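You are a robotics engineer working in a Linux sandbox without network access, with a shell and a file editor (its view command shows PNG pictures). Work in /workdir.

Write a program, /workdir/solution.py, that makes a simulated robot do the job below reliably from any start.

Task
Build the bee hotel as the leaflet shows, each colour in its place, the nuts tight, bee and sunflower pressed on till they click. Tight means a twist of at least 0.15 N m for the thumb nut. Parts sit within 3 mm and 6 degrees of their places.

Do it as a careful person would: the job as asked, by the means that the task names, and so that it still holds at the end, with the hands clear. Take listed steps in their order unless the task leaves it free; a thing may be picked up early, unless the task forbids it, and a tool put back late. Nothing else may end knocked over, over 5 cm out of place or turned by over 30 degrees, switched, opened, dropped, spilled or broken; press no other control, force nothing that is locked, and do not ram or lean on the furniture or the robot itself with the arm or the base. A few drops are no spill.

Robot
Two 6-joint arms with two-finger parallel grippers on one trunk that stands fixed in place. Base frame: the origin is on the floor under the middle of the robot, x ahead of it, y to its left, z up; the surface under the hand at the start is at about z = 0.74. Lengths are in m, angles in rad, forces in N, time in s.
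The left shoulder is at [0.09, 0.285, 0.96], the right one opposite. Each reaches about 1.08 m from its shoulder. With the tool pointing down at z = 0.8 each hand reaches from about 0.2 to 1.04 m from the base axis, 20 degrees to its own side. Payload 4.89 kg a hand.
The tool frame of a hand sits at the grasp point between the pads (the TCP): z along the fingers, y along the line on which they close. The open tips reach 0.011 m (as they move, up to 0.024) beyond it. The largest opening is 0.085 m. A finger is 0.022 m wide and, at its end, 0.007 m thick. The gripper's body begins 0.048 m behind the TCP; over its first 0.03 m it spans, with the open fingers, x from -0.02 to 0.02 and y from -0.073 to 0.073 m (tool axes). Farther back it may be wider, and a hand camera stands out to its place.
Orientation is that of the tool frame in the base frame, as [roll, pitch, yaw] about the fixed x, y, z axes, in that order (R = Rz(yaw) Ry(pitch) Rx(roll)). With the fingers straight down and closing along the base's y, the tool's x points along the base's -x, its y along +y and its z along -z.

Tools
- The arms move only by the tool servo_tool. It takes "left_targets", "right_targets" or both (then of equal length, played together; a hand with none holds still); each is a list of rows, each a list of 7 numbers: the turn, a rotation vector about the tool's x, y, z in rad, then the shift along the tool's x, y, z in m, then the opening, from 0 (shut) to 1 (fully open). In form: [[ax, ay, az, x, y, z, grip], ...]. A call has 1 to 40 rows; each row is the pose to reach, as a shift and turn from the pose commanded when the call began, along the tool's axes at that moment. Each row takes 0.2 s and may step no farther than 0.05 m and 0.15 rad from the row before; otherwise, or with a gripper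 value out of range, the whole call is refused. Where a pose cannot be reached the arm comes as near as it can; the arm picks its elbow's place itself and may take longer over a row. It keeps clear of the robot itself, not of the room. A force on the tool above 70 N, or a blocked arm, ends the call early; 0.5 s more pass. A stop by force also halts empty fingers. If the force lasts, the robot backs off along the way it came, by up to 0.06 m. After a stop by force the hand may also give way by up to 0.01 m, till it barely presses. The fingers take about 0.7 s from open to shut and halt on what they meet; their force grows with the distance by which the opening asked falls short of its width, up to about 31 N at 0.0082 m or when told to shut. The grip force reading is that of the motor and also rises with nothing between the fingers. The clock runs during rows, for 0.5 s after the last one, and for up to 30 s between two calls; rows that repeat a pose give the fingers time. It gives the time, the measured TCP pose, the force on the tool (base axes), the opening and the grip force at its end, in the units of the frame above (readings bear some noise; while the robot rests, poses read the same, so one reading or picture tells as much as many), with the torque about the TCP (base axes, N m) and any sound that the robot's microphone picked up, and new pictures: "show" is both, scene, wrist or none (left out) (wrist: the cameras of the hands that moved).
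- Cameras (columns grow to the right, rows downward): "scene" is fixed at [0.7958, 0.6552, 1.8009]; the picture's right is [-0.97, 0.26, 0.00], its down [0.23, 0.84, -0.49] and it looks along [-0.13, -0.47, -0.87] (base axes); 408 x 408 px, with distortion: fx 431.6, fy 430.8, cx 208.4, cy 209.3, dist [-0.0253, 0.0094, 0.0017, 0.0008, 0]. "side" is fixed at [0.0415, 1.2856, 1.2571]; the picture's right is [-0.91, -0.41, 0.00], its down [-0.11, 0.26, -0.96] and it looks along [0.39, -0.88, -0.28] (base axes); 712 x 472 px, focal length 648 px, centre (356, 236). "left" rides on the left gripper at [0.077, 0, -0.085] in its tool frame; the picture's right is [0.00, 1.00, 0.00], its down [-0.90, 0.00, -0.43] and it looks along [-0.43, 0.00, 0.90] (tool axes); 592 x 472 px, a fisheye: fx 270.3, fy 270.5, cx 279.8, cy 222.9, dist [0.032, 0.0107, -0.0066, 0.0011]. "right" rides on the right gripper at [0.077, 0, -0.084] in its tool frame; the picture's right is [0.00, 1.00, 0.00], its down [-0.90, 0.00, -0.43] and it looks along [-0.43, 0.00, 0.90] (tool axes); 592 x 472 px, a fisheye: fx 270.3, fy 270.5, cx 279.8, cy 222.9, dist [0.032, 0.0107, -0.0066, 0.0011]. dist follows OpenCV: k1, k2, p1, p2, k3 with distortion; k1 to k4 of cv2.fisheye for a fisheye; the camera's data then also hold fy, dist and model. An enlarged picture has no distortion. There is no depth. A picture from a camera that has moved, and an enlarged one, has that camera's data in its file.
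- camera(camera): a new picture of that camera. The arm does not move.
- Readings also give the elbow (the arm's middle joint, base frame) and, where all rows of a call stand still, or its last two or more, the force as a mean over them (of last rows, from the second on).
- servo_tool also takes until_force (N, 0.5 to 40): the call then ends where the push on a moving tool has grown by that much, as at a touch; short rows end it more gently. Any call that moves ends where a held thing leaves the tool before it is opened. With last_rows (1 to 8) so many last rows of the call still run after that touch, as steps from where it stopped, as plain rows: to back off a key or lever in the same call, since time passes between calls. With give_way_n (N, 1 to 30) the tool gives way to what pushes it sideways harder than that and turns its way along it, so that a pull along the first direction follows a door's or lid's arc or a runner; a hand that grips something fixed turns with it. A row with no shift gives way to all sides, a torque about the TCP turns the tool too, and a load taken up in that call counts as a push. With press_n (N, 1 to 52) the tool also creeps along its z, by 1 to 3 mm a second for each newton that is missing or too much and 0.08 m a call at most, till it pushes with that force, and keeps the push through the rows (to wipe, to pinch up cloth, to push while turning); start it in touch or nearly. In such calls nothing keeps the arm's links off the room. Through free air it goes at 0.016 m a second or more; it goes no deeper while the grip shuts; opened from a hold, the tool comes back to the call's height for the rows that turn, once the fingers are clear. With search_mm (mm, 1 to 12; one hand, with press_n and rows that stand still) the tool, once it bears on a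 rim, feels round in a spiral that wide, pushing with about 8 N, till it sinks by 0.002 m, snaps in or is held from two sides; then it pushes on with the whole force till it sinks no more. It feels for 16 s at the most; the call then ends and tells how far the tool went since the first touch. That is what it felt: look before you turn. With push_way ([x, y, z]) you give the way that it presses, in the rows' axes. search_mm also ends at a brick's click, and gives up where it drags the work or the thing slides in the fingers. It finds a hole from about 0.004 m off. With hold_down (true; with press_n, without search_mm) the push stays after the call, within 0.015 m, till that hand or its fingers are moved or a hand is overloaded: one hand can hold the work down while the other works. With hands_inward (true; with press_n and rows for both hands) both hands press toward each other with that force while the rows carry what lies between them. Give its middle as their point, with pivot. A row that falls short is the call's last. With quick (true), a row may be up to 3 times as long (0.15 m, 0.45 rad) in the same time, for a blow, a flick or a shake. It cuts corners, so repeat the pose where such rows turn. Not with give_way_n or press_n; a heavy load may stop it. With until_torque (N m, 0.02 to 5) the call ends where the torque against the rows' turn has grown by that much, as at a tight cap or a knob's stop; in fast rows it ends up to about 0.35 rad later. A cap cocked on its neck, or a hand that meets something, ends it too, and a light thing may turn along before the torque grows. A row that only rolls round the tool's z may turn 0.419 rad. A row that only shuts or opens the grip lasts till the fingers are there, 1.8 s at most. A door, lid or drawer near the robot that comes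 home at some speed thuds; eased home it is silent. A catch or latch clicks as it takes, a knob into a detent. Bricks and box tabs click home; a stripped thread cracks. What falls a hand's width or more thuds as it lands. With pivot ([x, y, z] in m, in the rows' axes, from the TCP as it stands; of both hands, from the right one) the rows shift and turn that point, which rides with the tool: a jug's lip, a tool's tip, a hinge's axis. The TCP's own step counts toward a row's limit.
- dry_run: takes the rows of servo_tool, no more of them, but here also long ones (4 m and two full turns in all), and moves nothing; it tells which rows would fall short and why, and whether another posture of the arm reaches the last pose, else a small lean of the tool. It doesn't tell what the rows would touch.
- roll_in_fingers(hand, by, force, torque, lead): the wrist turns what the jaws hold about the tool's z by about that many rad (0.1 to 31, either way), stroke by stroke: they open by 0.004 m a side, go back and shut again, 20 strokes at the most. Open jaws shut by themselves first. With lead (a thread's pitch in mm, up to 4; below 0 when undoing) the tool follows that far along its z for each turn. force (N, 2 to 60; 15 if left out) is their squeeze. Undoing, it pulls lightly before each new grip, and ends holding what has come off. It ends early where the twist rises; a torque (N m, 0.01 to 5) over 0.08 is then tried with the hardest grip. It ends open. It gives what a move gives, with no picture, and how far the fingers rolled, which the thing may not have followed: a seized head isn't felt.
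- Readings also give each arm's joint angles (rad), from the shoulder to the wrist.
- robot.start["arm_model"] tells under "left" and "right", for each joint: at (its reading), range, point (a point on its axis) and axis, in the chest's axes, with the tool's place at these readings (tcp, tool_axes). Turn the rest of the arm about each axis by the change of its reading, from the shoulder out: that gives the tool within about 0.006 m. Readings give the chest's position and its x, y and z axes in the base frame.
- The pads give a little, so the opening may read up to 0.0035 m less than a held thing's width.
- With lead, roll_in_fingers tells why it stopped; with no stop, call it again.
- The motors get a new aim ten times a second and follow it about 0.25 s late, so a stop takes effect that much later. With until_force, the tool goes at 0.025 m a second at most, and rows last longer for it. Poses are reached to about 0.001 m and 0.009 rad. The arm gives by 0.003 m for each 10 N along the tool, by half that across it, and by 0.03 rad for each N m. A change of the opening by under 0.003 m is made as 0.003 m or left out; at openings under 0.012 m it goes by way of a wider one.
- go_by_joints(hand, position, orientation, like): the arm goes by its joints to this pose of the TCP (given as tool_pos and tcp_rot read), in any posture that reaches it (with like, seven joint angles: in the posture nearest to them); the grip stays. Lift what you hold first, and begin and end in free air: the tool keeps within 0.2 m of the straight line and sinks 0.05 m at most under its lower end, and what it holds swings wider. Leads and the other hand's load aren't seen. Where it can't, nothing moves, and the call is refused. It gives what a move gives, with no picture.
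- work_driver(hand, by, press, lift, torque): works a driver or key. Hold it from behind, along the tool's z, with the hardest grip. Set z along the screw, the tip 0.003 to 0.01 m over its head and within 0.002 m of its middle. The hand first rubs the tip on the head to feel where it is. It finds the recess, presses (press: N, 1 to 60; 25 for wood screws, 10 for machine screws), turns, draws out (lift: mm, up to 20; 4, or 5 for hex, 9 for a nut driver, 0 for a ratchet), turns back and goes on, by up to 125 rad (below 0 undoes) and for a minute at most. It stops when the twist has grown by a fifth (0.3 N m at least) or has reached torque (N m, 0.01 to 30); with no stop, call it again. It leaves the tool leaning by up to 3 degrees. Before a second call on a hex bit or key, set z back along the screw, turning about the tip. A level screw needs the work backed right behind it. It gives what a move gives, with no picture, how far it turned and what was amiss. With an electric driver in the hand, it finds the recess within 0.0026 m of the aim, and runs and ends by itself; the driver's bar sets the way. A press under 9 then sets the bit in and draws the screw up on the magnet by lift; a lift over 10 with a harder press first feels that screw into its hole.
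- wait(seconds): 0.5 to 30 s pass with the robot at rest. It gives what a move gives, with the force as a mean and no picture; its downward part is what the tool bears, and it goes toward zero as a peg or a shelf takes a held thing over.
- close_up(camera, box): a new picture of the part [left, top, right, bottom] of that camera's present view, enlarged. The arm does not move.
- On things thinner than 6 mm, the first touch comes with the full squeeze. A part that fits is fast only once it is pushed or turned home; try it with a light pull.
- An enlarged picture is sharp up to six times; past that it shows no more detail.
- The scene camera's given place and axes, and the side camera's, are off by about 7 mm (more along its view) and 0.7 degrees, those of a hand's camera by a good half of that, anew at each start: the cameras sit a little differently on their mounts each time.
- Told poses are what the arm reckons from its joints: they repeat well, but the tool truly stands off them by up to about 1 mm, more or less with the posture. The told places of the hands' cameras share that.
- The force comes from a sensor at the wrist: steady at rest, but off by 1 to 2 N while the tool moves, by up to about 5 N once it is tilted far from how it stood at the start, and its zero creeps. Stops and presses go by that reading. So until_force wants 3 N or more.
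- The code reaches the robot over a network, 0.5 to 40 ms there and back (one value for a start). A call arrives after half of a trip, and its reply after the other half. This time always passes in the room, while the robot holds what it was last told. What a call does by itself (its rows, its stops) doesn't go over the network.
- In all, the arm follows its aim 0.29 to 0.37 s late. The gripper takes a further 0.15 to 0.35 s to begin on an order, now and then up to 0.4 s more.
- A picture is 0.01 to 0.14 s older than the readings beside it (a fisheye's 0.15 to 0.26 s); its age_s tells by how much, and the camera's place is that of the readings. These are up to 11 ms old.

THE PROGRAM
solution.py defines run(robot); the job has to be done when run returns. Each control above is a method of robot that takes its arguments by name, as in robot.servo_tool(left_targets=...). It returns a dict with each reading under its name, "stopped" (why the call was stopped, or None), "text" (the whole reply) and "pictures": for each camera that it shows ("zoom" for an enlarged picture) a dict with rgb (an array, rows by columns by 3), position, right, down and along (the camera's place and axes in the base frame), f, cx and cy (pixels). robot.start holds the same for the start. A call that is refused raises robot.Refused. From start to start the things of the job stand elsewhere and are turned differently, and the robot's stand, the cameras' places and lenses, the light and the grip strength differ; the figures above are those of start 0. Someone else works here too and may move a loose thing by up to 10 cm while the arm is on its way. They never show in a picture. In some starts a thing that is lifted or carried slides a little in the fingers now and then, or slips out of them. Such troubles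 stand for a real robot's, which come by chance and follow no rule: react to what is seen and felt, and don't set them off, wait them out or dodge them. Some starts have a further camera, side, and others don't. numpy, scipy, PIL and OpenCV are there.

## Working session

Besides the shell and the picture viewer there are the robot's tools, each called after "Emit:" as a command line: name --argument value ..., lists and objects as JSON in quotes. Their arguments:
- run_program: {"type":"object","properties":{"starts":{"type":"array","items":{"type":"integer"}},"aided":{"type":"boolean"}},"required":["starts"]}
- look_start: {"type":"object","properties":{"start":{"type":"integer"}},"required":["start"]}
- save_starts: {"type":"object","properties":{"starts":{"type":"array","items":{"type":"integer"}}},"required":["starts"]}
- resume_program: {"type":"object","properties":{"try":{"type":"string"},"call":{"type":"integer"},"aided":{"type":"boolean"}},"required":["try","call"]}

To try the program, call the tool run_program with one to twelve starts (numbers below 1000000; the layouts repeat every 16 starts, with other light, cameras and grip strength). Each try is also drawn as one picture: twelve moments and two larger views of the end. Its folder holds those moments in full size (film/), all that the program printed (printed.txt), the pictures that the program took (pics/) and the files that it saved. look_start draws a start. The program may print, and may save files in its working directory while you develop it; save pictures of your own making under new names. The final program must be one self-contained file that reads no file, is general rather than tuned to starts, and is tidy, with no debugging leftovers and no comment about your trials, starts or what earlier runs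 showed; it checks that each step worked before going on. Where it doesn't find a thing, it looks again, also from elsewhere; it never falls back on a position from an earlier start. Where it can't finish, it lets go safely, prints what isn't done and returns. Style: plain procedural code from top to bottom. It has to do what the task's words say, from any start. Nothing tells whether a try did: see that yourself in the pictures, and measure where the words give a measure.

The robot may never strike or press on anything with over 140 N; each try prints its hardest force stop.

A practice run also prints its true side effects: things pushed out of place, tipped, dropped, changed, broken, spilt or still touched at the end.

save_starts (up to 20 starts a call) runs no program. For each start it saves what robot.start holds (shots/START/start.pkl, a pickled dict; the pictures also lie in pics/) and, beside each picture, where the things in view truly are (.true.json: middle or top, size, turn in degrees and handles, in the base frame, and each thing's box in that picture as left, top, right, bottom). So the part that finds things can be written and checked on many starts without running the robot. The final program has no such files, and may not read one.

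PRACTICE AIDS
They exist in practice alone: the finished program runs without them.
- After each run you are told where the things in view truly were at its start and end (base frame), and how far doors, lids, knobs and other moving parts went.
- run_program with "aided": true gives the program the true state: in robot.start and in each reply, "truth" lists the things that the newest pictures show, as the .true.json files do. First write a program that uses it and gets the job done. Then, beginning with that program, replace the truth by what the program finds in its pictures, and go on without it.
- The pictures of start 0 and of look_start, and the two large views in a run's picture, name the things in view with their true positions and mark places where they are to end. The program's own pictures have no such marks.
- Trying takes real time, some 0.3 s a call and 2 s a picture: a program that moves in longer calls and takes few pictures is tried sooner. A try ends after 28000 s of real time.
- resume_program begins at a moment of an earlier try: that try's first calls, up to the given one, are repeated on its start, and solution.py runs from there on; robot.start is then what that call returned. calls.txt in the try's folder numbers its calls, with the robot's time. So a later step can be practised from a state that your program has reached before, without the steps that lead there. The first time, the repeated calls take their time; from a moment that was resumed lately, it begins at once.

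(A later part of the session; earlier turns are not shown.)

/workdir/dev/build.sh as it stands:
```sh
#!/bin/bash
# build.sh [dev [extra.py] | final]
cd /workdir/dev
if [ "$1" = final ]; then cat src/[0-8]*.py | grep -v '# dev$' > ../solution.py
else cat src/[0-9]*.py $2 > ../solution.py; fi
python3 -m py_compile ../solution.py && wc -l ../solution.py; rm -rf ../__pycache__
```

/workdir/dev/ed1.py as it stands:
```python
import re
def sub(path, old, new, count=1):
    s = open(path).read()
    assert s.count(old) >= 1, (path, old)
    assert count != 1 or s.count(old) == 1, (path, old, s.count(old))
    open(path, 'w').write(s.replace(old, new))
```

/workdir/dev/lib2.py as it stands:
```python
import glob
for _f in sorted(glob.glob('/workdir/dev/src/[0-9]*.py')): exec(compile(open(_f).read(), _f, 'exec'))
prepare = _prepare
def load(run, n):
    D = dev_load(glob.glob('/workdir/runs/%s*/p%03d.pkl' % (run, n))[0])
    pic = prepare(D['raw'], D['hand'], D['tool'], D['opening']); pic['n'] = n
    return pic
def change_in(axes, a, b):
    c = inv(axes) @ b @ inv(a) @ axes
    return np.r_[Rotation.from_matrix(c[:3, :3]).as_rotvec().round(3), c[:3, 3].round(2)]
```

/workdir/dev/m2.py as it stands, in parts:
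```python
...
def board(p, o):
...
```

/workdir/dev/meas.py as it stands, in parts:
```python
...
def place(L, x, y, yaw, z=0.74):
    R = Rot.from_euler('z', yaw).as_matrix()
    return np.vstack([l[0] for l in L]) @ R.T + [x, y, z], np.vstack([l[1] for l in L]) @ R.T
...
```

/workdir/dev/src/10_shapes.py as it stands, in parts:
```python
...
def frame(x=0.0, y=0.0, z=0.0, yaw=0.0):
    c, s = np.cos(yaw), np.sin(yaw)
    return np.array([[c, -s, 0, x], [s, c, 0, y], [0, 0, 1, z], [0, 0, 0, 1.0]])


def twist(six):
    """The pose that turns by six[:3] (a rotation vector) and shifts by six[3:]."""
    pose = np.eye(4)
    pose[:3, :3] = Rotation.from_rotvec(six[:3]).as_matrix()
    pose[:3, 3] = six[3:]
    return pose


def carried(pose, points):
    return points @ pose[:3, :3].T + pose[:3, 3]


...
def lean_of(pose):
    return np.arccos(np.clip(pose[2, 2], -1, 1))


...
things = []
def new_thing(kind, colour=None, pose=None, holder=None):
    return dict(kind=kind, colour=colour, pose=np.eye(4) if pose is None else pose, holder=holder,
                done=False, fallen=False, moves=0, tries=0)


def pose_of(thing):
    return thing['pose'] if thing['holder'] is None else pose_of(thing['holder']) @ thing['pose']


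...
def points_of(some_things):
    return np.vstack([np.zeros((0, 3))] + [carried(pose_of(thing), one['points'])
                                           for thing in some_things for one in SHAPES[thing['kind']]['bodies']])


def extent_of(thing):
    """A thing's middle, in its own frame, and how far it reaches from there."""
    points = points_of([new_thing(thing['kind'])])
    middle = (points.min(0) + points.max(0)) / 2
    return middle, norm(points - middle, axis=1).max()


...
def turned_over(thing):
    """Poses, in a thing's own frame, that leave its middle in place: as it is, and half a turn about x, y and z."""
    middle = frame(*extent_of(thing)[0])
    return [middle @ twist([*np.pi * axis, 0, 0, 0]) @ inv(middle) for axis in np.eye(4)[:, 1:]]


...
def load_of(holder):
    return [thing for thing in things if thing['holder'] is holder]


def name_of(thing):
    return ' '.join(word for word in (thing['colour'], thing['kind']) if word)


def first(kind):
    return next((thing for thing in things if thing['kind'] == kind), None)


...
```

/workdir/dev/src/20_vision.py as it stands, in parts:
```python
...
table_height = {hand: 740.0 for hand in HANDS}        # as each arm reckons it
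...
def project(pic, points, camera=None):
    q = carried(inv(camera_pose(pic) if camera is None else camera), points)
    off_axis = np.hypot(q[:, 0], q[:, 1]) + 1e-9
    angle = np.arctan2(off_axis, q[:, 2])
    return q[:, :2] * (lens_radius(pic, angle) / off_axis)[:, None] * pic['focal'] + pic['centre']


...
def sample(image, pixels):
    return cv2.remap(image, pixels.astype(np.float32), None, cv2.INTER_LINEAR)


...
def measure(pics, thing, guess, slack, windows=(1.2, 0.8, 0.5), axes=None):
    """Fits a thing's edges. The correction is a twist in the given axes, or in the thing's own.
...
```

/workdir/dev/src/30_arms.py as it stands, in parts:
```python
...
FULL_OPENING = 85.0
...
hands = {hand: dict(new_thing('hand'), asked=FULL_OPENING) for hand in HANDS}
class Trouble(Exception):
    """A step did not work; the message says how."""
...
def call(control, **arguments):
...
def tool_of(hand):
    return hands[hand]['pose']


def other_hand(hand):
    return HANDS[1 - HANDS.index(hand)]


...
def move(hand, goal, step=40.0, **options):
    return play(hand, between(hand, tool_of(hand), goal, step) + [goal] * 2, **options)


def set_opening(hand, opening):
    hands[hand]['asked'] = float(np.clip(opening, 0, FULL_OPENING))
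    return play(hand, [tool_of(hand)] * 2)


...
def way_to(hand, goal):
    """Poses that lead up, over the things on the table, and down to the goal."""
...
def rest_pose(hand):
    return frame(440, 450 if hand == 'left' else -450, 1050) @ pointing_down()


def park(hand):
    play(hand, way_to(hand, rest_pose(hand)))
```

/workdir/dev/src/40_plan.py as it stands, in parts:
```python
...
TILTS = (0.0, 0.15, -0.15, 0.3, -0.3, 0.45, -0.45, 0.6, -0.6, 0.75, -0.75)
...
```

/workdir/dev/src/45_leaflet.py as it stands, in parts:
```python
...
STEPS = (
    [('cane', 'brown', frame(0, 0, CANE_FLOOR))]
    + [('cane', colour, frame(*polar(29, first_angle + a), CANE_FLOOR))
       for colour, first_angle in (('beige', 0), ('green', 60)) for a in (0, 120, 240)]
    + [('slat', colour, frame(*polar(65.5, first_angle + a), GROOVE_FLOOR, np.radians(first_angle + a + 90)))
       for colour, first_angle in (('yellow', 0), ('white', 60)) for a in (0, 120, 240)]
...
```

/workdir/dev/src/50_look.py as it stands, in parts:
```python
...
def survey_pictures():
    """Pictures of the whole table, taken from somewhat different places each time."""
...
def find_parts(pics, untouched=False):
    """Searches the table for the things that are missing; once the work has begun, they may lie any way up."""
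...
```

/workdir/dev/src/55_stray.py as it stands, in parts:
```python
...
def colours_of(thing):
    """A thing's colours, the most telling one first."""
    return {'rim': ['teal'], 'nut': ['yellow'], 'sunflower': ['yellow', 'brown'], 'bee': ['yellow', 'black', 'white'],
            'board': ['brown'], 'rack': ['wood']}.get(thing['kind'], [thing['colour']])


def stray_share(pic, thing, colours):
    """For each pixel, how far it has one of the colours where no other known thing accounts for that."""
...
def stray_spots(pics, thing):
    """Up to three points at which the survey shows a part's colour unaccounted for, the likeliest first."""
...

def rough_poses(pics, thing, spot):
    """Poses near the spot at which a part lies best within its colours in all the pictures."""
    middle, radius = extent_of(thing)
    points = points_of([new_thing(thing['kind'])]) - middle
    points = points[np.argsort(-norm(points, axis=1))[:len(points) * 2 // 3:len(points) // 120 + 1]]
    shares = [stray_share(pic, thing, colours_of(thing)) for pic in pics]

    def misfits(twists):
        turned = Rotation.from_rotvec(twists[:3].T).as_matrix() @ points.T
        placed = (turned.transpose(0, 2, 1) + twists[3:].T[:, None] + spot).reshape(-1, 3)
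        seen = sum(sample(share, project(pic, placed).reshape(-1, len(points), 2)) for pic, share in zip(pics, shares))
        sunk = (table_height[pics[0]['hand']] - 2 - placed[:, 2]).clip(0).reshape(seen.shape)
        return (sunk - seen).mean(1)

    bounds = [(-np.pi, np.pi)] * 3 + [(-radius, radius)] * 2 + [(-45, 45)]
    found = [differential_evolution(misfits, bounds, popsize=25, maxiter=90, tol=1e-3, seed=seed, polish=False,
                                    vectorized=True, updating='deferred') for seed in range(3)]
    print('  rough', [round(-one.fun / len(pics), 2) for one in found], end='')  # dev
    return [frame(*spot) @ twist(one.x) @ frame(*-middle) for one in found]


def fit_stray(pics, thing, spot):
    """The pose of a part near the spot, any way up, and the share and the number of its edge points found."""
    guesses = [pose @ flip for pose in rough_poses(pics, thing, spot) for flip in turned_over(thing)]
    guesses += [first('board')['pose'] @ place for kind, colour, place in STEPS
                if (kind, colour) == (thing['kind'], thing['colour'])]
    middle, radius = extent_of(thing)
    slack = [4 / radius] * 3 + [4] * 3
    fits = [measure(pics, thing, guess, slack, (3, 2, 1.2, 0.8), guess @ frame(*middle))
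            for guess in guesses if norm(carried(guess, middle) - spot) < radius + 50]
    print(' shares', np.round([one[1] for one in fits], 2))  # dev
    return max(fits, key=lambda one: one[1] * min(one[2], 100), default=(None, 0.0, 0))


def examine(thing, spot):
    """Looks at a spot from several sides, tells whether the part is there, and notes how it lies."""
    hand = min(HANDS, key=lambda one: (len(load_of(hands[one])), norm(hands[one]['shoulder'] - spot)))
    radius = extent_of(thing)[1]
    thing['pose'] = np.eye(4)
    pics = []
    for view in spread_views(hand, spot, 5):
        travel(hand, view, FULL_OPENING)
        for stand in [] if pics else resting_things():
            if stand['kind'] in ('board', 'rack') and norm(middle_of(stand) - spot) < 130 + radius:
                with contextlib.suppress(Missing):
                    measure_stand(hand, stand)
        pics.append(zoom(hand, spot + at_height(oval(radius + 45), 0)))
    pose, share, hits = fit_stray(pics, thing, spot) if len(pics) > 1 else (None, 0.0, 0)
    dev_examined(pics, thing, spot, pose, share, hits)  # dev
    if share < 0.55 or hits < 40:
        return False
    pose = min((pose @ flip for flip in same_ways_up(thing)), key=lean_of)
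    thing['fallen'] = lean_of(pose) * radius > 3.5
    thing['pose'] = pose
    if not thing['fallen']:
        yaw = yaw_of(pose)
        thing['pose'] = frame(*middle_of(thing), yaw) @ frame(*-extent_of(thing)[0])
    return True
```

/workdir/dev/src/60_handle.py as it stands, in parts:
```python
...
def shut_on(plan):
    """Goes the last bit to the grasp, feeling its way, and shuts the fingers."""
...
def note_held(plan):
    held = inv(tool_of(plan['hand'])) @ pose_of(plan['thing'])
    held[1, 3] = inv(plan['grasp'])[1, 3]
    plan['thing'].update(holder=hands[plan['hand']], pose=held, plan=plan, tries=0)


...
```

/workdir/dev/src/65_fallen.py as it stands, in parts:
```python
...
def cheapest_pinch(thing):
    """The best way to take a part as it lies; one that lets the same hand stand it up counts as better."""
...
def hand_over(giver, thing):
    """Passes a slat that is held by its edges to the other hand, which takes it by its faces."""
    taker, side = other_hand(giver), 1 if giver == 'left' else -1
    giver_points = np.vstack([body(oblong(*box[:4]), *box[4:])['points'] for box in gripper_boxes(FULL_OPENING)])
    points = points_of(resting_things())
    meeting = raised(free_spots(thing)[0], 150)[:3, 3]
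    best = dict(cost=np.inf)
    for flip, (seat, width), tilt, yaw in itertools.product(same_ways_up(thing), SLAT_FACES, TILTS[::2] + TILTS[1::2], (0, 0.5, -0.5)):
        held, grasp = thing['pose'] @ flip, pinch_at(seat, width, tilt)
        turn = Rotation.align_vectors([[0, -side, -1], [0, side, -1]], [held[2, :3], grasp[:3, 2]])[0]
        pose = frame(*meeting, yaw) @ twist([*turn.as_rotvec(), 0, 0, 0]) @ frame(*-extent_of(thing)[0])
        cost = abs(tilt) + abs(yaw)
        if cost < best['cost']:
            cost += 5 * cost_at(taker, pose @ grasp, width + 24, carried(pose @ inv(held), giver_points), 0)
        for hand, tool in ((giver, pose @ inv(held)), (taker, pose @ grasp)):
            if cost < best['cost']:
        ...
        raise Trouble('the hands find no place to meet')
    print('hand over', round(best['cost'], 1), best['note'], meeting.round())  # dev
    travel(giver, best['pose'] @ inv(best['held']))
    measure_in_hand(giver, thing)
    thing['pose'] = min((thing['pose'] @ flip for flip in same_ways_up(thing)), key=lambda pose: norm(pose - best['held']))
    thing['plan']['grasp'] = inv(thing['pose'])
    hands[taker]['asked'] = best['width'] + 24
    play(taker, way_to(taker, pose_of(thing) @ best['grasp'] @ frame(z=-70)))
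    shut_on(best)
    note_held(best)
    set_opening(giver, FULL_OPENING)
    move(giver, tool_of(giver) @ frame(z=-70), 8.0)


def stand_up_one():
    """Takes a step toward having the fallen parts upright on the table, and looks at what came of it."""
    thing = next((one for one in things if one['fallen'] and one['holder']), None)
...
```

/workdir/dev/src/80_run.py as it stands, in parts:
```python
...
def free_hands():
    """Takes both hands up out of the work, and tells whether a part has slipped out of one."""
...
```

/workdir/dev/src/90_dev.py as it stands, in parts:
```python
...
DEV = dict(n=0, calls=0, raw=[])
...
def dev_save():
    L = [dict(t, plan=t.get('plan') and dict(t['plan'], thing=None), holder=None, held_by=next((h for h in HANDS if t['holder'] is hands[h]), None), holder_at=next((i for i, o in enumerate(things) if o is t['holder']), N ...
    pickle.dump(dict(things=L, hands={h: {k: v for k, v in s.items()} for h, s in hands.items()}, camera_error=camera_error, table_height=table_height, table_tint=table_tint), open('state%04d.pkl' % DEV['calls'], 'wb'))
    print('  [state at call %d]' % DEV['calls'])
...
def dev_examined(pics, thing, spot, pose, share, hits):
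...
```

```bash
cd /workdir/dev; python3 - <<'EOF'
exec(open('/workdir/dev/ed1.py').read())
P='/workdir/dev/src/65_fallen.py'
sub(P, '''    shut_on(best)
    note_held(best)
    set_opening(giver, FULL_OPENING)
    move(giver, tool_of(giver) @ frame(z=-70), 8.0)
''', '''    try:
        shut_on(best)
        note_held(best)
    finally:
        empty = taker if load_of(hands[giver]) else giver
        set_opening(empty, hands[empty]['opening'] + 19)
        move(empty, tool_of(empty) @ frame(z=-70), 8.0)
''')
sub(P, "TILTS[::2] + TILTS[1::2]", "TILTS")
EOF
cat > drop.py <<'EOF'
# practice only: open the fingers on the way, to stand in for a slip
DROP = dict(rng=None, p={}, done=set(), step=None, most=99)
_travel = travel
def travel(hand, goal, opening=None):
    load = load_of(hands[hand])
    if load and 'direct' in load[0]['plan'] and DROP['step'] not in DROP['done'] and len(DROP['done']) < DROP['most'] and DROP['rng'].random() < DROP['p'].get(load[0]['kind'], 0):
        DROP['done'].add(DROP['step'])
        if norm(tool_of(other_hand(hand))[:3, 3] - rest_pose(other_hand(hand))[:3, 3]) > 30: park(other_hand(hand))
        way = way_to(hand, goal); n = int(DROP['rng'].integers(min(2, len(way) - 1), len(way))); rows = []; wide = load[0]['plan']['width'] + 5
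        for i, pose in enumerate((way + [way[-1]] * 4)[:min(n + 4, 39)]):
            c = inv(tool_of(hand)) @ pose; turn = Rotation.from_matrix(c[:3, :3]).as_rotvec()
            if norm(turn) > 2.7: break
            rows.append([*map(float, turn), *map(float, c[:3, 3] / 1000), 0.0 if i < n else wide / 85])
        hands[hand]['asked'] = wide
        call('servo_tool', **{hand + '_targets': rows}); set_opening(hand, wide)
        raise Trouble('DROPPED %s at row %d of %d, %s' % (name_of(load[0]), n, len(way), tool_of(hand)[:3, 3].round()))
    return _travel(hand, goal, opening)
_fit = fit
def fit(kind, colour, place):
    DROP['step'] = tuple(place[:3, 3].round())
    return _fit(kind, colour, place)
_begin = begin
def begin(robot):
    _begin(robot)
    DROP['rng'] = np.random.default_rng(int(robot.start['pictures']['left']['rgb'].sum()))
EOF
cat drop.py > x6.py; cat >> x6.py <<'EOF'
DROP['p'] = dict(cane=1, slat=1)
STEPS[:] = [STEPS[k] for k in (1, 7, 4, 10)]
EOF
./build.sh dev x6.py
cat > t11.py <<'EOF'
exec(open('/workdir/dev/lib2.py').read())
print = builtins.print
import time
pic = load('021_start32', 50); pics = [load('021_start32', 49), pic]
t = new_thing('slat', 'white'); things.append(t)
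for spot in ([*carried(pic['tool'], np.array([25., 0, 185]))[:2], 748],):
    spot = np.array(spot); t0 = time.time()
    b = first('board')['pose'][:3,3]
    sp = stray_spots(pics, t); print(time.time() - t0)
    pose, share, hits = fit_stray(pics, t, sp[0]); print(pose.round(2), share, hits, time.time() - t0)
    t['pose'] = pose; t['fallen'] = True
    plan = cheapest_pinch(t); print({k: v for k, v in plan.items() if k != 'thing'}, time.time() - t0)
    dev_examined(pics, t, sp[0], pose, share, hits)
EOF
python3 t11.py; mv x050.jpg ../pics/; rm ex050.pkl
```

```text
1899 ../solution.py
  stray white slat [ 509. -138.  747.] 0.7
  stray white slat [494. 168. 747.] 0.11
  stray white slat [368.  75. 747.] 0.07
0.05805540084838867
  rough [np.float64(0.92), np.float64(0.91), np.float64(0.92)] shares [0.33 0.36 0.32 0.32 0.33 0.32 0.34 0.32 0.43 0.32 0.42 0.3  0.59]
[[  0.98  -0.18  -0.04 500.31]
 [  0.18   0.98   0.   -76.02]
 [  0.04  -0.01   1.   746.18]
 [  0.     0.     0.     1.  ]] 0.5895522388059702 79 1.0596568584442139
{'cost': np.float64(3.81328667913447), 'hand': 'right', 'pose': array([[  0.98312944,  -0.17764706,  -0.04356628, 500.31496857],
       [  0.17799483,   0.98402243,   0.00420651, -76.01687064],
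       [  0.04212292,  -0.01189012,   0.99904168, 746.18047932],
       [  0.        ,   0.        ,   0.        ,   1.        ]]), 'grasp': array([[-1.        ,  0.        ,  0.        ,  0.        ],
       [-0.        ,  1.        , -0.        ,  0.        ],
       [-0.        ,  0.        , -1.        , 69.59991243],
       [ 0.        ,  0.        ,  0.        ,  1.        ]]), 'width': 10.0} 1.197230339050293
  examine white slat share 0.59 hits 79 middle [498.9 -75.9  40. ] lean 0.04 up in part [ 0.04 -0.01  1.  ] (x050 call 0)
```

View /workdir/pics/x050.jpg

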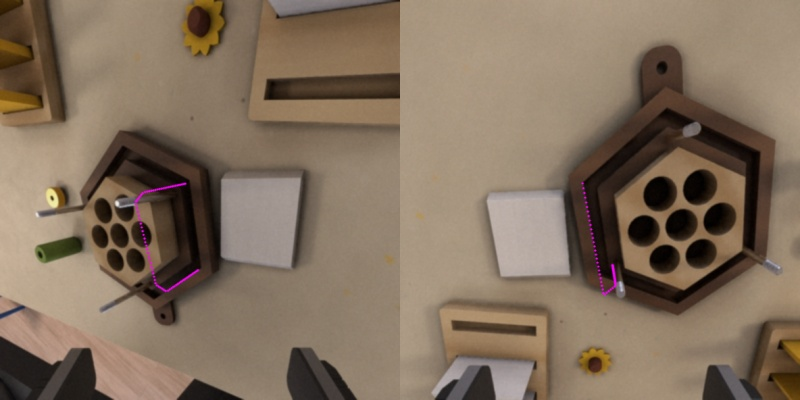

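```bash
cd /workdir/dev; python3 - <<'EOF'
exec(open('/workdir/dev/ed1.py').read())
P='/workdir/dev/src/55_stray.py'
s=open(P).read()
a=s.index('def rough_poses'); b=s.index('def examine')
s=s[:a]+'''def fit_stray(pics, thing, spot):
    """The pose of a part near the spot, any way up, and the share and the number of its edge points found.

    The first guesses are the poses that keep it best within its colours, and its places on the board."""
    middle, radius = extent_of(thing)
    points = points_of([new_thing(thing['kind'])]) - middle
    points = points[np.argsort(-norm(points, axis=1))[:len(points) * 2 // 3:len(points) // 120 + 1]]
    shares = [stray_share(pic, thing, colours_of(thing)) for pic in pics]

    def colour_at(placed):
        return np.mean([sample(share, project(pic, placed.reshape(-1, 3)).reshape(-1, len(points), 2))
                        for pic, share in zip(pics, shares)], axis=(0, 2))

    def misfits(twists):
        placed = points @ Rotation.from_rotvec(-twists[:3].T).as_matrix() + twists[3:].T[:, None] + spot
        return (table_height[pics[0]['hand']] - 2 - placed[..., 2]).clip(0).mean(1) / 5 - colour_at(placed)

    bounds = [(-np.pi, np.pi)] * 3 + [(-radius, radius)] * 2 + [(-45, 45)]
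    found = [differential_evolution(misfits, bounds, popsize=30, maxiter=150, tol=1e-3, seed=seed, polish=False,
                                    vectorized=True, updating='deferred') for seed in range(4)]
    guesses = [frame(*spot) @ twist(one.x) @ frame(*-middle) @ flip for one in found for flip in turned_over(thing)]
    guesses += [first('board')['pose'] @ place for kind, colour, place in STEPS
                if (kind, colour) == (thing['kind'], thing['colour'])]
    fits = [measure(pics, thing, guess, [4 / radius] * 3 + [4] * 3, (3, 2, 1.2, 0.8), guess @ frame(*middle))
            for guess in guesses if colour_at(carried(guess, points + middle))[0] > 0.15]
    print('  rough', np.round([-one.fun for one in found], 2), 'shares', np.round([one[1] for one in fits], 2))  # dev
    DEV['guesses'], DEV['fits'] = guesses, fits  # dev
    return max(fits, key=lambda one: one[1] * min(one[2], 100), default=(None, 0.0, 0))


'''+s[b:]
open(P,'w').write(s)
EOF
python3 t11.py | head -12; mv x050.jpg ../pics/; rm ex050.pkl; ./build.sh dev x6.py
```

```text
  stray white slat [ 509. -138.  747.] 0.7
  stray white slat [494. 168. 747.] 0.11
  stray white slat [368.  75. 747.] 0.07
0.08583498001098633
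  rough [0.92 0.92 0.92 0.92] shares [0.34 0.32 0.36 0.34 0.43 0.3  0.43 0.46 0.35 0.32 0.31 0.33 0.31 0.35 0.33 0.32]
[[  -0.01   -0.06   -1.    542.76]
 [  -0.53    0.85   -0.04 -128.2 ]
 [   0.85    0.52   -0.04  766.45]
 [   0.      0.      0.      1.  ]] 0.4649122807017544 106 2.203233003616333
{'cost': np.float64(18.508149447262024), 'hand': 'right', 'pose': array([[   0.00824038,   -0.05536067,    0.99843242,  476.86294875],
       [   0.52530875,    0.84983533,    0.04278578, -131.02603253],
       [  -0.8508718 ,    0.52413272,    0.03608441,  764.06992144],
1895 ../solution.py
```

View /workdir/pics/x050.jpg

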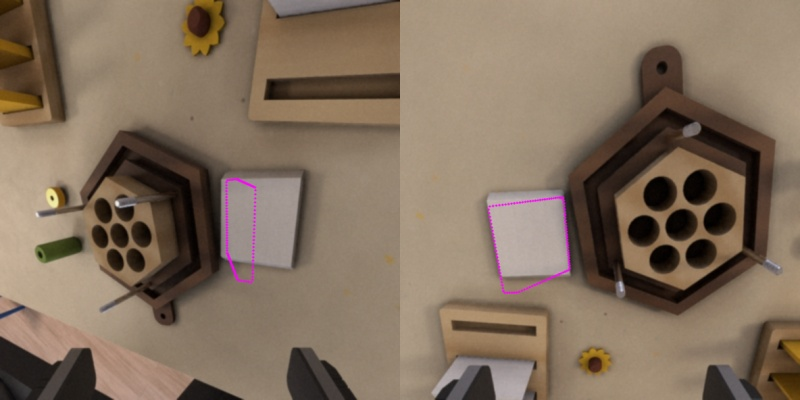

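```bash
cd /workdir/dev; python3 - <<'EOF'
exec(open('/workdir/dev/ed1.py').read())
P='/workdir/dev/src/55_stray.py'
s=open(P).read()
a=s.index('    def colour_at'); b=s.index('    bounds =')
s=s[:a]+'''    def colour_and_area(placed):
        """For each picture and each set of points: the share that lies within the colours, and a measure of area."""
        pixels = np.array([project(pic, placed.reshape(-1, 3)).reshape(-1, len(points), 2) for pic in pics])
        spread = pixels - pixels.mean(2, keepdims=True)
        return (np.array([sample(share, at).mean(1) for share, at in zip(shares, pixels)]),
                np.linalg.det(spread.swapaxes(2, 3) @ spread).clip(0) ** 0.5)

    def misfits(twists):
        placed = points @ Rotation.from_rotvec(-twists[:3].T).as_matrix() + twists[3:].T[:, None] + spot
        colour, area = colour_and_area(placed)
        sunk = (table_height[pics[0]['hand']] - 2 - placed[..., 2]).clip(0).mean(1)
        return -(colour ** 2 * area).sum(0) / (1 + sunk)

'''+s[b:]
s=s.replace("colour_at(carried(guess, points + middle))[0] > 0.15", "colour_and_area(carried(guess, points + middle))[0].mean() > 0.15")
s=s.replace("np.round([-one.fun for one in found], 2)", "np.round([one.fun / found[0].fun for one in found], 2)")
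open(P,'w').write(s)
EOF
python3 t11.py | head -12; mv x050.jpg ../pics/; rm ex050.pkl; ./build.sh dev x6.py
```

```text
  stray white slat [ 509. -138.  747.] 0.7
  stray white slat [494. 168. 747.] 0.11
  stray white slat [368.  75. 747.] 0.07
0.08391499519348145
  rough [1.   1.01 1.01 1.01] shares [0.5  0.42 0.5  0.38 0.53 0.39 0.52 0.43 0.48 0.57 0.48 0.55 0.47 0.52 0.48 0.52]
[[  -0.04    0.04   -1.    542.71]
 [   1.      0.04   -0.04 -143.44]
 [   0.04   -1.     -0.04  752.86]
 [   0.      0.      0.      1.  ]] 0.5745614035087719 131 3.539501428604126
{'cost': np.float64(29.092600869014706), 'hand': 'left', 'pose': array([[   0.04159204,    0.03863237,    0.99838752,  476.81819096],
       [  -0.9982526 ,    0.04358615,    0.03989986, -146.07768695],
       [  -0.04197444,   -0.99830245,    0.0403777 ,  750.19546744],
1900 ../solution.py
```

View /workdir/pics/x050.jpg

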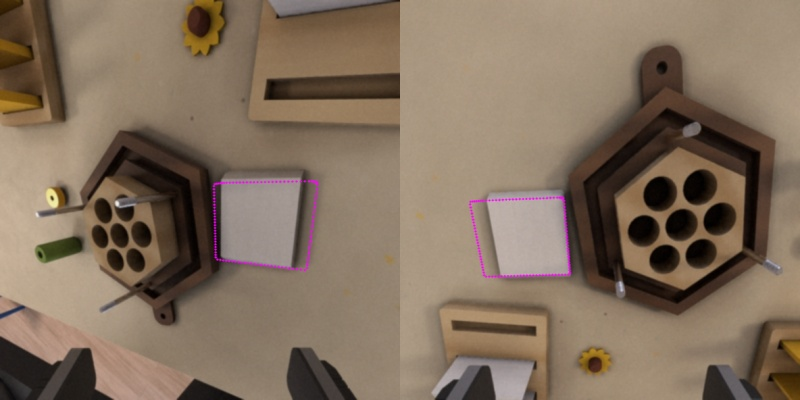

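```bash
cd /workdir/dev; python3 - <<'EOF'
exec(open('/workdir/dev/ed1.py').read())
P='/workdir/dev/src/55_stray.py'
sub(P, '''    guesses = [frame(*spot) @ twist(one.x) @ frame(*-middle) @ flip for one in found for flip in turned_over(thing)]
''', '''    guesses = []
    for one in found:
        turns = (Rotation.from_rotvec(one.x[:3]) * Rotation.create_group('O')).as_rotvec()
        twists = np.c_[turns, np.tile(one.x[3:], (len(turns), 1))]
        guesses += [frame(*spot) @ twist(six) @ frame(*-middle) for six in twists[misfits(twists.T).argsort()[:8]]]
''')
sub(P, "for seed in range(4)", "for seed in range(3)")
sub(P, "(3, 2, 1.2, 0.8)", "(5, 3, 2, 1.2, 0.8)")
EOF
python3 t11.py | head -12; mv x050.jpg ../pics/; rm ex050.pkl; ./build.sh dev x6.py
```

```text
  stray white slat [ 509. -138.  747.] 0.7
  stray white slat [494. 168. 747.] 0.11
  stray white slat [368.  75. 747.] 0.07
0.07671809196472168
  rough [1.   1.01 1.01] shares [0.5  0.49 0.46 0.49 0.48 0.47 0.43 0.47 0.51 0.52 0.41 0.43 0.51 0.52 0.44 0.42 0.48 0.5  0.46 0.46 0.48 0.43 0.52 0.46]
[[  -0.03   -0.01    1.    476.96]
 [   1.     -0.05    0.03 -147.51]
 [   0.05    1.      0.01  750.97]
 [   0.      0.      0.      1.  ]] 0.5219298245614035 119 2.606006622314453
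{'cost': np.float64(28.856210898580244), 'hand': 'left', 'pose': array([[   0.03493773,   -0.01039914,   -0.99933539,  542.91417146],
       [  -0.99803736,   -0.05236101,   -0.03434748, -145.24107815],
       [  -0.05196902,    0.99857407,   -0.0122081 ,  751.77619655],
1904 ../solution.py
```

View /workdir/pics/x050.jpg

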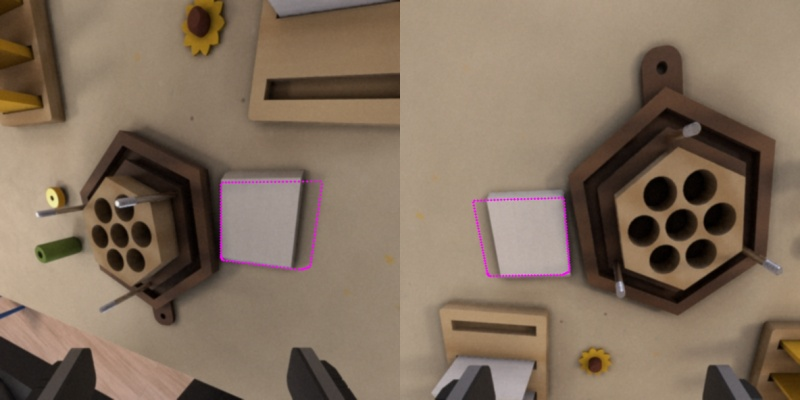

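```bash
cd /workdir/dev; cat >> t11.py <<'EOF'
for g, f in zip(DEV['guesses'][:8], DEV['fits']): print(g[:3,0].round(2), g[:3,2].round(2), carried(g, np.array([0,0,33.])).round(1), '->', carried(f[0], np.array([0,0,33.])).round(1), round(f[1],2))
cv2.imwrite('/workdir/pics/tmp.png', np.hstack([stray_share(p, t, ['white']) for p in pics]) * 255)
print(table_height, first('board')['pose'][:3,3])
EOF
python3 t11.py | tail -9; mv x050.jpg ../pics/; rm ex050.pkl
```

```text
[-0.07  1.    0.05] [-1.   -0.07  0.05] [ 511.5 -150.4  751.4] -> [ 510.  -149.1  750.8] 0.5
[-0.07  1.    0.05] [ 1.    0.07 -0.05] [ 511.5 -150.4  751.4] -> [ 510.  -146.5  749.3] 0.49
[ 1.    0.07 -0.05] [-0.07  1.    0.05] [ 511.5 -150.4  751.4] -> [ 510.4 -147.8  746.3] 0.46
[-1.   -0.07  0.05] [-0.07  1.    0.05] [ 511.5 -150.4  751.4] -> [ 511.7 -149.8  742. ] 0.49
[ 0.07 -1.   -0.05] [-1.   -0.07  0.05] [ 511.5 -150.4  751.4] -> [ 509.9 -146.5  749.4] 0.48
[ 0.07 -1.   -0.05] [ 1.    0.07 -0.05] [ 511.5 -150.4  751.4] -> [ 510.2 -149.2  751.3] 0.47
[-1.   -0.07  0.05] [ 0.07 -1.   -0.05] [ 511.5 -150.4  751.4] -> [ 510.4 -147.8  746.3] 0.43
[ 1.    0.07 -0.05] [ 0.07 -1.   -0.05] [ 511.5 -150.4  751.4] -> [ 511.7 -149.8  742. ] 0.47
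{'left': np.float64(739.1438796001516), 'right': np.float64(739.7278161585939)} [489.80656238 -11.65523815 739.1438796 ][ WARN:0@2.712] global loadsave.cpp:1063 imwrite_ Unsupported depth image for selected encoder is fallbacked to CV_8U.
```

View /workdir/pics/tmp.png

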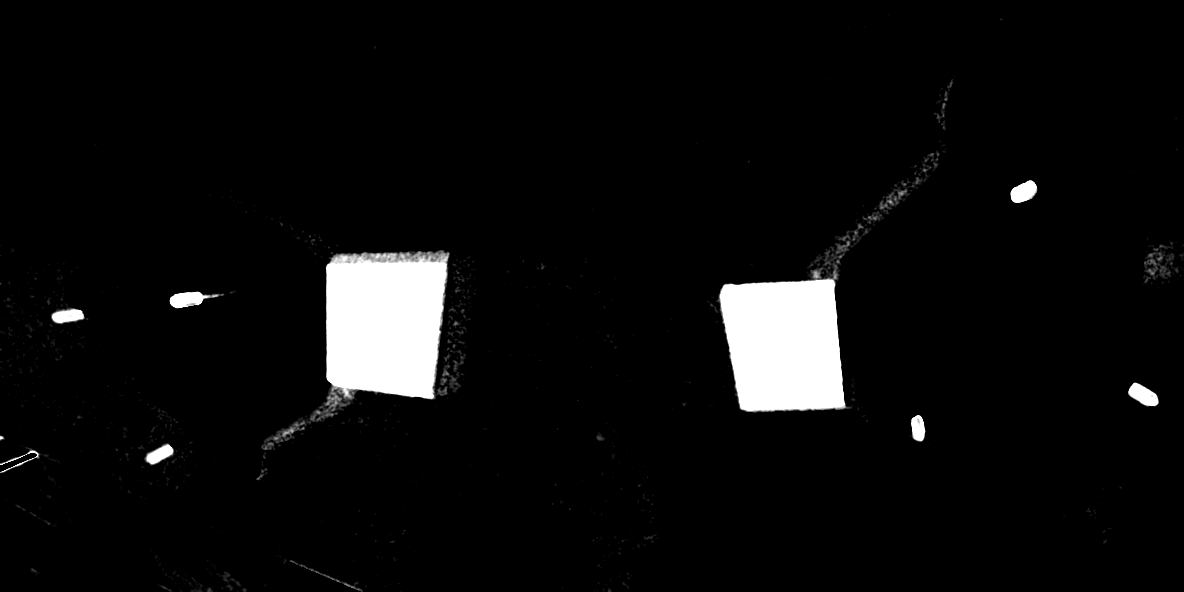

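```bash
cd /workdir/dev; sed -i 's/(colour \*\* 2 \* area)/(colour ** 4 * area)/' src/55_stray.py; python3 t11.py | tail -9;  mv x050.jpg ../pics/; rm ex050.pkl
cat >> drop.py <<'EOF'
def persist(action, *arguments):
    trouble, look_again, surveys = None, False, 0
    for _ in range(10):
        try:
            if trouble:
                look_again |= free_hands()
            if look_again:
                surveys += 1
                if surveys > DROP.get('surveys', 2): break
                find_parts(survey_pictures())
            trouble, look_again = None, False
            dev_save()
            if action(*arguments):
                return
        except Trouble as new_trouble:
            trouble = new_trouble
            look_again |= isinstance(trouble, Missing)
            print(f'Trouble: {trouble}.')
            dev_save()  # dev
    print('Stopped this step')
    for t in things: t['fallen'] = False
    for t in [t for t in things if lean_of(pose_of(t)) > .3 and t['holder'] is None]: t['done'] = True
EOF
cat drop.py > x6.py; cat >> x6.py <<'EOF'
DROP['p'] = dict(cane=1, slat=1)
STEPS[:] = [STEPS[k] for k in (1, 7, 4, 10)]
EOF
./build.sh dev x6.py
```

```text
[-0.05  0.9  -0.44] [-1.   -0.06 -0.  ] [ 513.1 -143.8  759.2] -> [ 513.2 -143.9  762.4] 0.57
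[-0.05  0.9  -0.44] [1.   0.06 0.  ] [ 513.1 -143.8  759.2] -> [ 513.  -142.1  761.5] 0.54
[ 0.05 -0.9   0.44] [1.   0.06 0.  ] [ 513.1 -143.8  759.2] -> [ 513.2 -143.9  762.4] 0.56
[ 0.05 -0.9   0.44] [-1.   -0.06 -0.  ] [ 513.1 -143.8  759.2] -> [ 513.  -142.1  761.4] 0.54
[1.   0.06 0.  ] [-0.05  0.9  -0.44] [ 513.1 -143.8  759.2] -> [ 512.7 -142.4  757.1] 0.36
[-1.   -0.06 -0.  ] [-0.05  0.9  -0.44] [ 513.1 -143.8  759.2] -> [ 512.8 -142.2  754.9] 0.33
[1.   0.06 0.  ] [ 0.05 -0.9   0.44] [ 513.1 -143.8  759.2] -> [ 512.6 -141.9  755.5] 0.33
[-1.   -0.06 -0.  ] [ 0.05 -0.9   0.44] [ 513.1 -143.8  759.2] -> [ 512.4 -141.8  759. ] 0.46
{'left': np.float64(739.1438796001516), 'right': np.float64(739.7278161585939)} [489.80656238 -11.65523815 739.1438796 ]
1926 ../solution.py[ WARN:0@3.482] global loadsave.cpp:1063 imwrite_ Unsupported depth image for selected encoder is fallbacked to CV_8U.
```

Emit:
run_program --starts '[9,11,14,15]'

```text
start 9: the program ran to its end; ended at 1061 s after 432 calls; force stops 0; side effects: none; picture: runs/022_start9/film.png
truly, at the start (base frame, m): hexagon back board middle [0.725, -0.151, 0.785], turned 115.0 degrees; brown bamboo cane middle [0.454, 0.02, 0.767], turned 77.0 degrees; beige bamboo cane middle [0.726, 0.371, 0.767], turned 167.0 degrees; green bamboo cane middle [0.517, 0.185, 0.767], turned -157.0 degrees; beige bamboo cane middle [0.969, 0.187, 0.767], turned -165.0 degrees; green bamboo cane middle [0.424, 0.231, 0.767], turned 158.0 degrees; beige bamboo cane middle [0.775, 0.396, 0.767], turned -152.0 degrees; green bamboo cane middle [0.53, 0.123, 0.767], turned -119.0 degrees; yellow wall slat middle [0.602, 0.065, 0.781], turned -76.0 degrees; yellow wall slat middle [0.642,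 0.075, 0.781], turned -76.0 degrees; yellow wall slat middle [0.683, 0.086, 0.781], turned -76.0 degrees; white wall slat middle [0.577, -0.342, 0.781], turned -97.0 degrees; white wall slat middle [0.618, -0.347, 0.781], turned -97.0 degrees; white wall slat middle [0.66, -0.352, 0.781], turned -97.0 degrees; hexagon rim middle [0.624, -0.54, 0.747], turned -123.0 degrees; thumb nut middle [0.536, -0.162, 0.747], turned 149.0 degrees
truly, at the end (base frame, m): hexagon back board middle [0.725, -0.151, 0.785], turned 115.0 degrees; brown bamboo cane middle [0.454, 0.02, 0.767], turned 77.0 degrees; beige bamboo cane middle [0.725, -0.119, 0.783], turned -29.0 degrees; green bamboo cane middle [0.708, -0.143, 0.783], turned 89.0 degrees; beige bamboo cane middle [0.969, 0.187, 0.767], turned -165.0 degrees; green bamboo cane middle [0.652, -0.07, 0.767], turned 169.0 degrees; beige bamboo cane middle [0.775, 0.396, 0.767], turned -152.0 degrees; green bamboo cane middle [0.53, 0.123, 0.767], turned -119.0 degrees; yellow wall slat middle [0.622, 0.04, 0.791], turned -90.0 degrees; yellow wall slat middle [0.642, 0.075, 0.781], turned -76.0 degrees; yellow wall slat middle [0.709, -0.086, 0.779], turned -155.0 degrees; white wall slat middle [0.587, -0.243, 0.745], turned -99.0 degrees; white wall slat middle [0.672, -0.139, 0.779], turned -95.0 degrees; white wall slat middle [0.66, -0.352, 0.781], turned -97.0 degrees; hexagon rim middle [0.624, -0.54, 0.747], turned -123.0 degrees; thumb nut middle [0.536, -0.162, 0.747], turned 149.0 degrees

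start 11: the program ran to its end; ended at 1667 s after 607 calls; force stops 0; side effects: none; picture: runs/022_start11/film.png
truly, at the start (base frame, m): hexagon back board middle [0.734, -0.152, 0.785], turned 75.0 degrees; brown bamboo cane middle [0.687, 0.011, 0.767], turned 9.0 degrees; beige bamboo cane middle [0.831, 0.285, 0.767], turned 86.0 degrees; green bamboo cane middle [0.955, 0.062, 0.767], turned 29.0 degrees; beige bamboo cane middle [0.752, 0.275, 0.767], turned -94.0 degrees; green bamboo cane middle [1.05, 0.102, 0.767], turned -149.0 degrees; beige bamboo cane middle [0.57, 0.125, 0.767], turned -129.0 degrees; green bamboo cane middle [0.609, 0.228, 0.767], turned -15.0 degrees; yellow wall slat middle [0.759, 0.068, 0.781], turned -89.0 degrees; yellow wall slat middle [0.801, 0.069, 0.781], turned -89.0 degrees; yellow wall slat middle [0.843, 0.07, 0.781], turned -89.0 degrees; white wall slat middle [0.74, -0.329, 0.781], turned -90.0 degrees; white wall slat middle [0.782, -0.329, 0.781], turned -90.0 degrees; white wall slat middle [0.824, -0.329, 0.781], turned -90.0 degrees; hexagon rim middle [0.928, -0.527, 0.747], turned -26.0 degrees; thumb nut middle [0.892, -0.316, 0.747], turned 179.0 degrees
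truly, at the end (base frame, m):

start 14: the program ran to its end; ended at 821 s after 344 calls; force stops 0; side effects: none; picture: runs/022_start14/film.png
truly, at the start (base frame, m): hexagon back board middle [0.818, -0.165, 0.785], turned -79.0 degrees; brown bamboo cane middle [0.741, 0.26, 0.767], turned -4.0 degrees; beige bamboo cane middle [0.904, 0.213, 0.767], turned 107.0 degrees; green bamboo cane middle [0.569, 0.35, 0.767], turned -20.0 degrees; beige bamboo cane middle [0.645, 0.059, 0.767], turned -99.0 degrees; green bamboo cane middle [0.891, 0.094, 0.767], turned -61.0 degrees; beige bamboo cane middle [0.86, 0.003, 0.767], turned -88.0 degrees; green bamboo cane middle [0.624, -0.057, 0.767], turned -118.0 degrees; yellow wall slat middle [0.72, 0.084, 0.781], turned -90.0 degrees; yellow wall slat middle [0.762, 0.084, 0.781], turned -90.0 degrees; yellow wall slat middle [0.804, 0.084, 0.781], turned -90.0 degrees; white wall slat middle [0.776, -0.355, 0.781], turned -93.0 degrees; white wall slat middle [0.818, -0.357, 0.781], turned -93.0 degrees; white wall slat middle [0.86, -0.359, 0.781], turned -93.0 degrees; hexagon rim middle [0.782, -0.551, 0.747], turned 44.0 degrees; thumb nut middle [0.852, 0.186, 0.747], turned 91.0 degrees
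truly, at the end (base frame, m): hexagon back board middle [0.818, -0.165, 0.785], turned -79.0 degrees; brown bamboo cane middle [0.741, 0.26, 0.767], turned -4.0 degrees; beige bamboo cane middle [0.904, 0.213, 0.767], turned 107.0 degrees; green bamboo cane middle [0.832, -0.178, 0.783], turned -51.0 degrees; beige bamboo cane middle [0.811, -0.197, 0.783], turned 87.0 degrees; green bamboo cane middle [0.891, 0.094, 0.767], turned -61.0 degrees; beige bamboo cane middle [0.86, 0.003, 0.767], turned -88.0 degrees; green bamboo cane middle [0.624, -0.057, 0.767], turned -118.0 degrees; yellow wall slat middle [0.817, -0.232, 0.779], turned 11.0 degrees; yellow wall slat middle [0.762, 0.084, 0.781], turned -90.0 degrees; yellow wall slat middle [0.804, 0.084, 0.781], turned -90.0 degrees; white wall slat middle [0.936, -0.285, 0.745], turned 95.0 degrees; white wall slat middle [0.867, -0.189, 0.779], turned 71.0 degrees; white wall slat middle [0.86, -0.359, 0.781], turned -93.0 degrees; hexagon rim middle [0.782, -0.551, 0.747], turned 44.0 degrees; thumb nut middle [0.852, 0.186, 0.747], turned 91.0 degrees

start 15: the program ran to its end; ended at 1066 s after 410 calls; force stops 0; side effects: none; picture: runs/022_start15/film.png
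truly, at the start (base frame, m): hexagon back board middle [0.662, -0.106, 0.785], turned -85.0 degrees; brown bamboo cane middle [0.945, 0.151, 0.767], turned -70.0 degrees; beige bamboo cane middle [0.774, 0.028, 0.767], turned -83.0 degrees; green bamboo cane middle [0.707, 0.207, 0.767], turned -8.0 degrees; beige bamboo cane middle [0.857, 0.319, 0.767], turned -70.0 degrees; green bamboo cane middle [0.849, 0.04, 0.767], turned -27.0 degrees; beige bamboo cane middle [0.558, 0.313, 0.767], turned 147.0 degrees; green bamboo cane middle [0.874, 0.161, 0.767], turned 27.0 degrees; yellow wall slat middle [0.616, 0.1, 0.781], turned -90.0 degrees; yellow wall slat middle [0.658, 0.1, 0.781], turned -90.0 degrees; yellow wall slat middle [0.7, 0.1, 0.781], turned -90.0 degrees; white wall slat middle [0.699, -0.3, 0.781], turned -90.0 degrees; white wall slat middle [0.741, -0.3, 0.781], turned -90.0 degrees; white wall slat middle [0.783, -0.3, 0.781], turned -90.0 degrees; hexagon rim middle [0.852, -0.472, 0.747], turned 90.0 degrees; thumb nut middle [0.49, 0.072, 0.747], turned 85.0 degrees
truly, at the end (base frame, m): hexagon back board middle [0.662, -0.107, 0.785], turned -85.0 degrees; brown bamboo cane middle [0.945, 0.151, 0.767], turned -70.0 degrees; beige bamboo cane middle [0.774, 0.028, 0.767], turned -83.0 degrees; green bamboo cane middle [0.676, -0.12, 0.783], turned -40.0 degrees; beige bamboo cane middle [0.857, 0.319, 0.767], turned -70.0 degrees; green bamboo cane middle [0.849, 0.04, 0.767], turned -27.0 degrees; beige bamboo cane middle [0.652, -0.137, 0.783], turned -47.0 degrees; green bamboo cane middle [0.874, 0.161, 0.767], turned 27.0 degrees; yellow wall slat middle [0.655, -0.173, 0.779], turned 5.0 degrees; yellow wall slat middle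 [0.658, 0.1, 0.781], turned -90.0 degrees; yellow wall slat middle [0.7, 0.1, 0.781], turned -90.0 degrees; white wall slat middle [0.787, -0.069, 0.755], turned -111.0 degrees; white wall slat middle [0.709, -0.136, 0.779], turned 65.0 degrees; white wall slat middle [0.783, -0.3, 0.781], turned -90.0 degrees; hexagon rim middle [0.852, -0.472, 0.747], turned 90.0 degrees; thumb nut middle [0.49, 0.072, 0.747], turned 85.0 degrees
```

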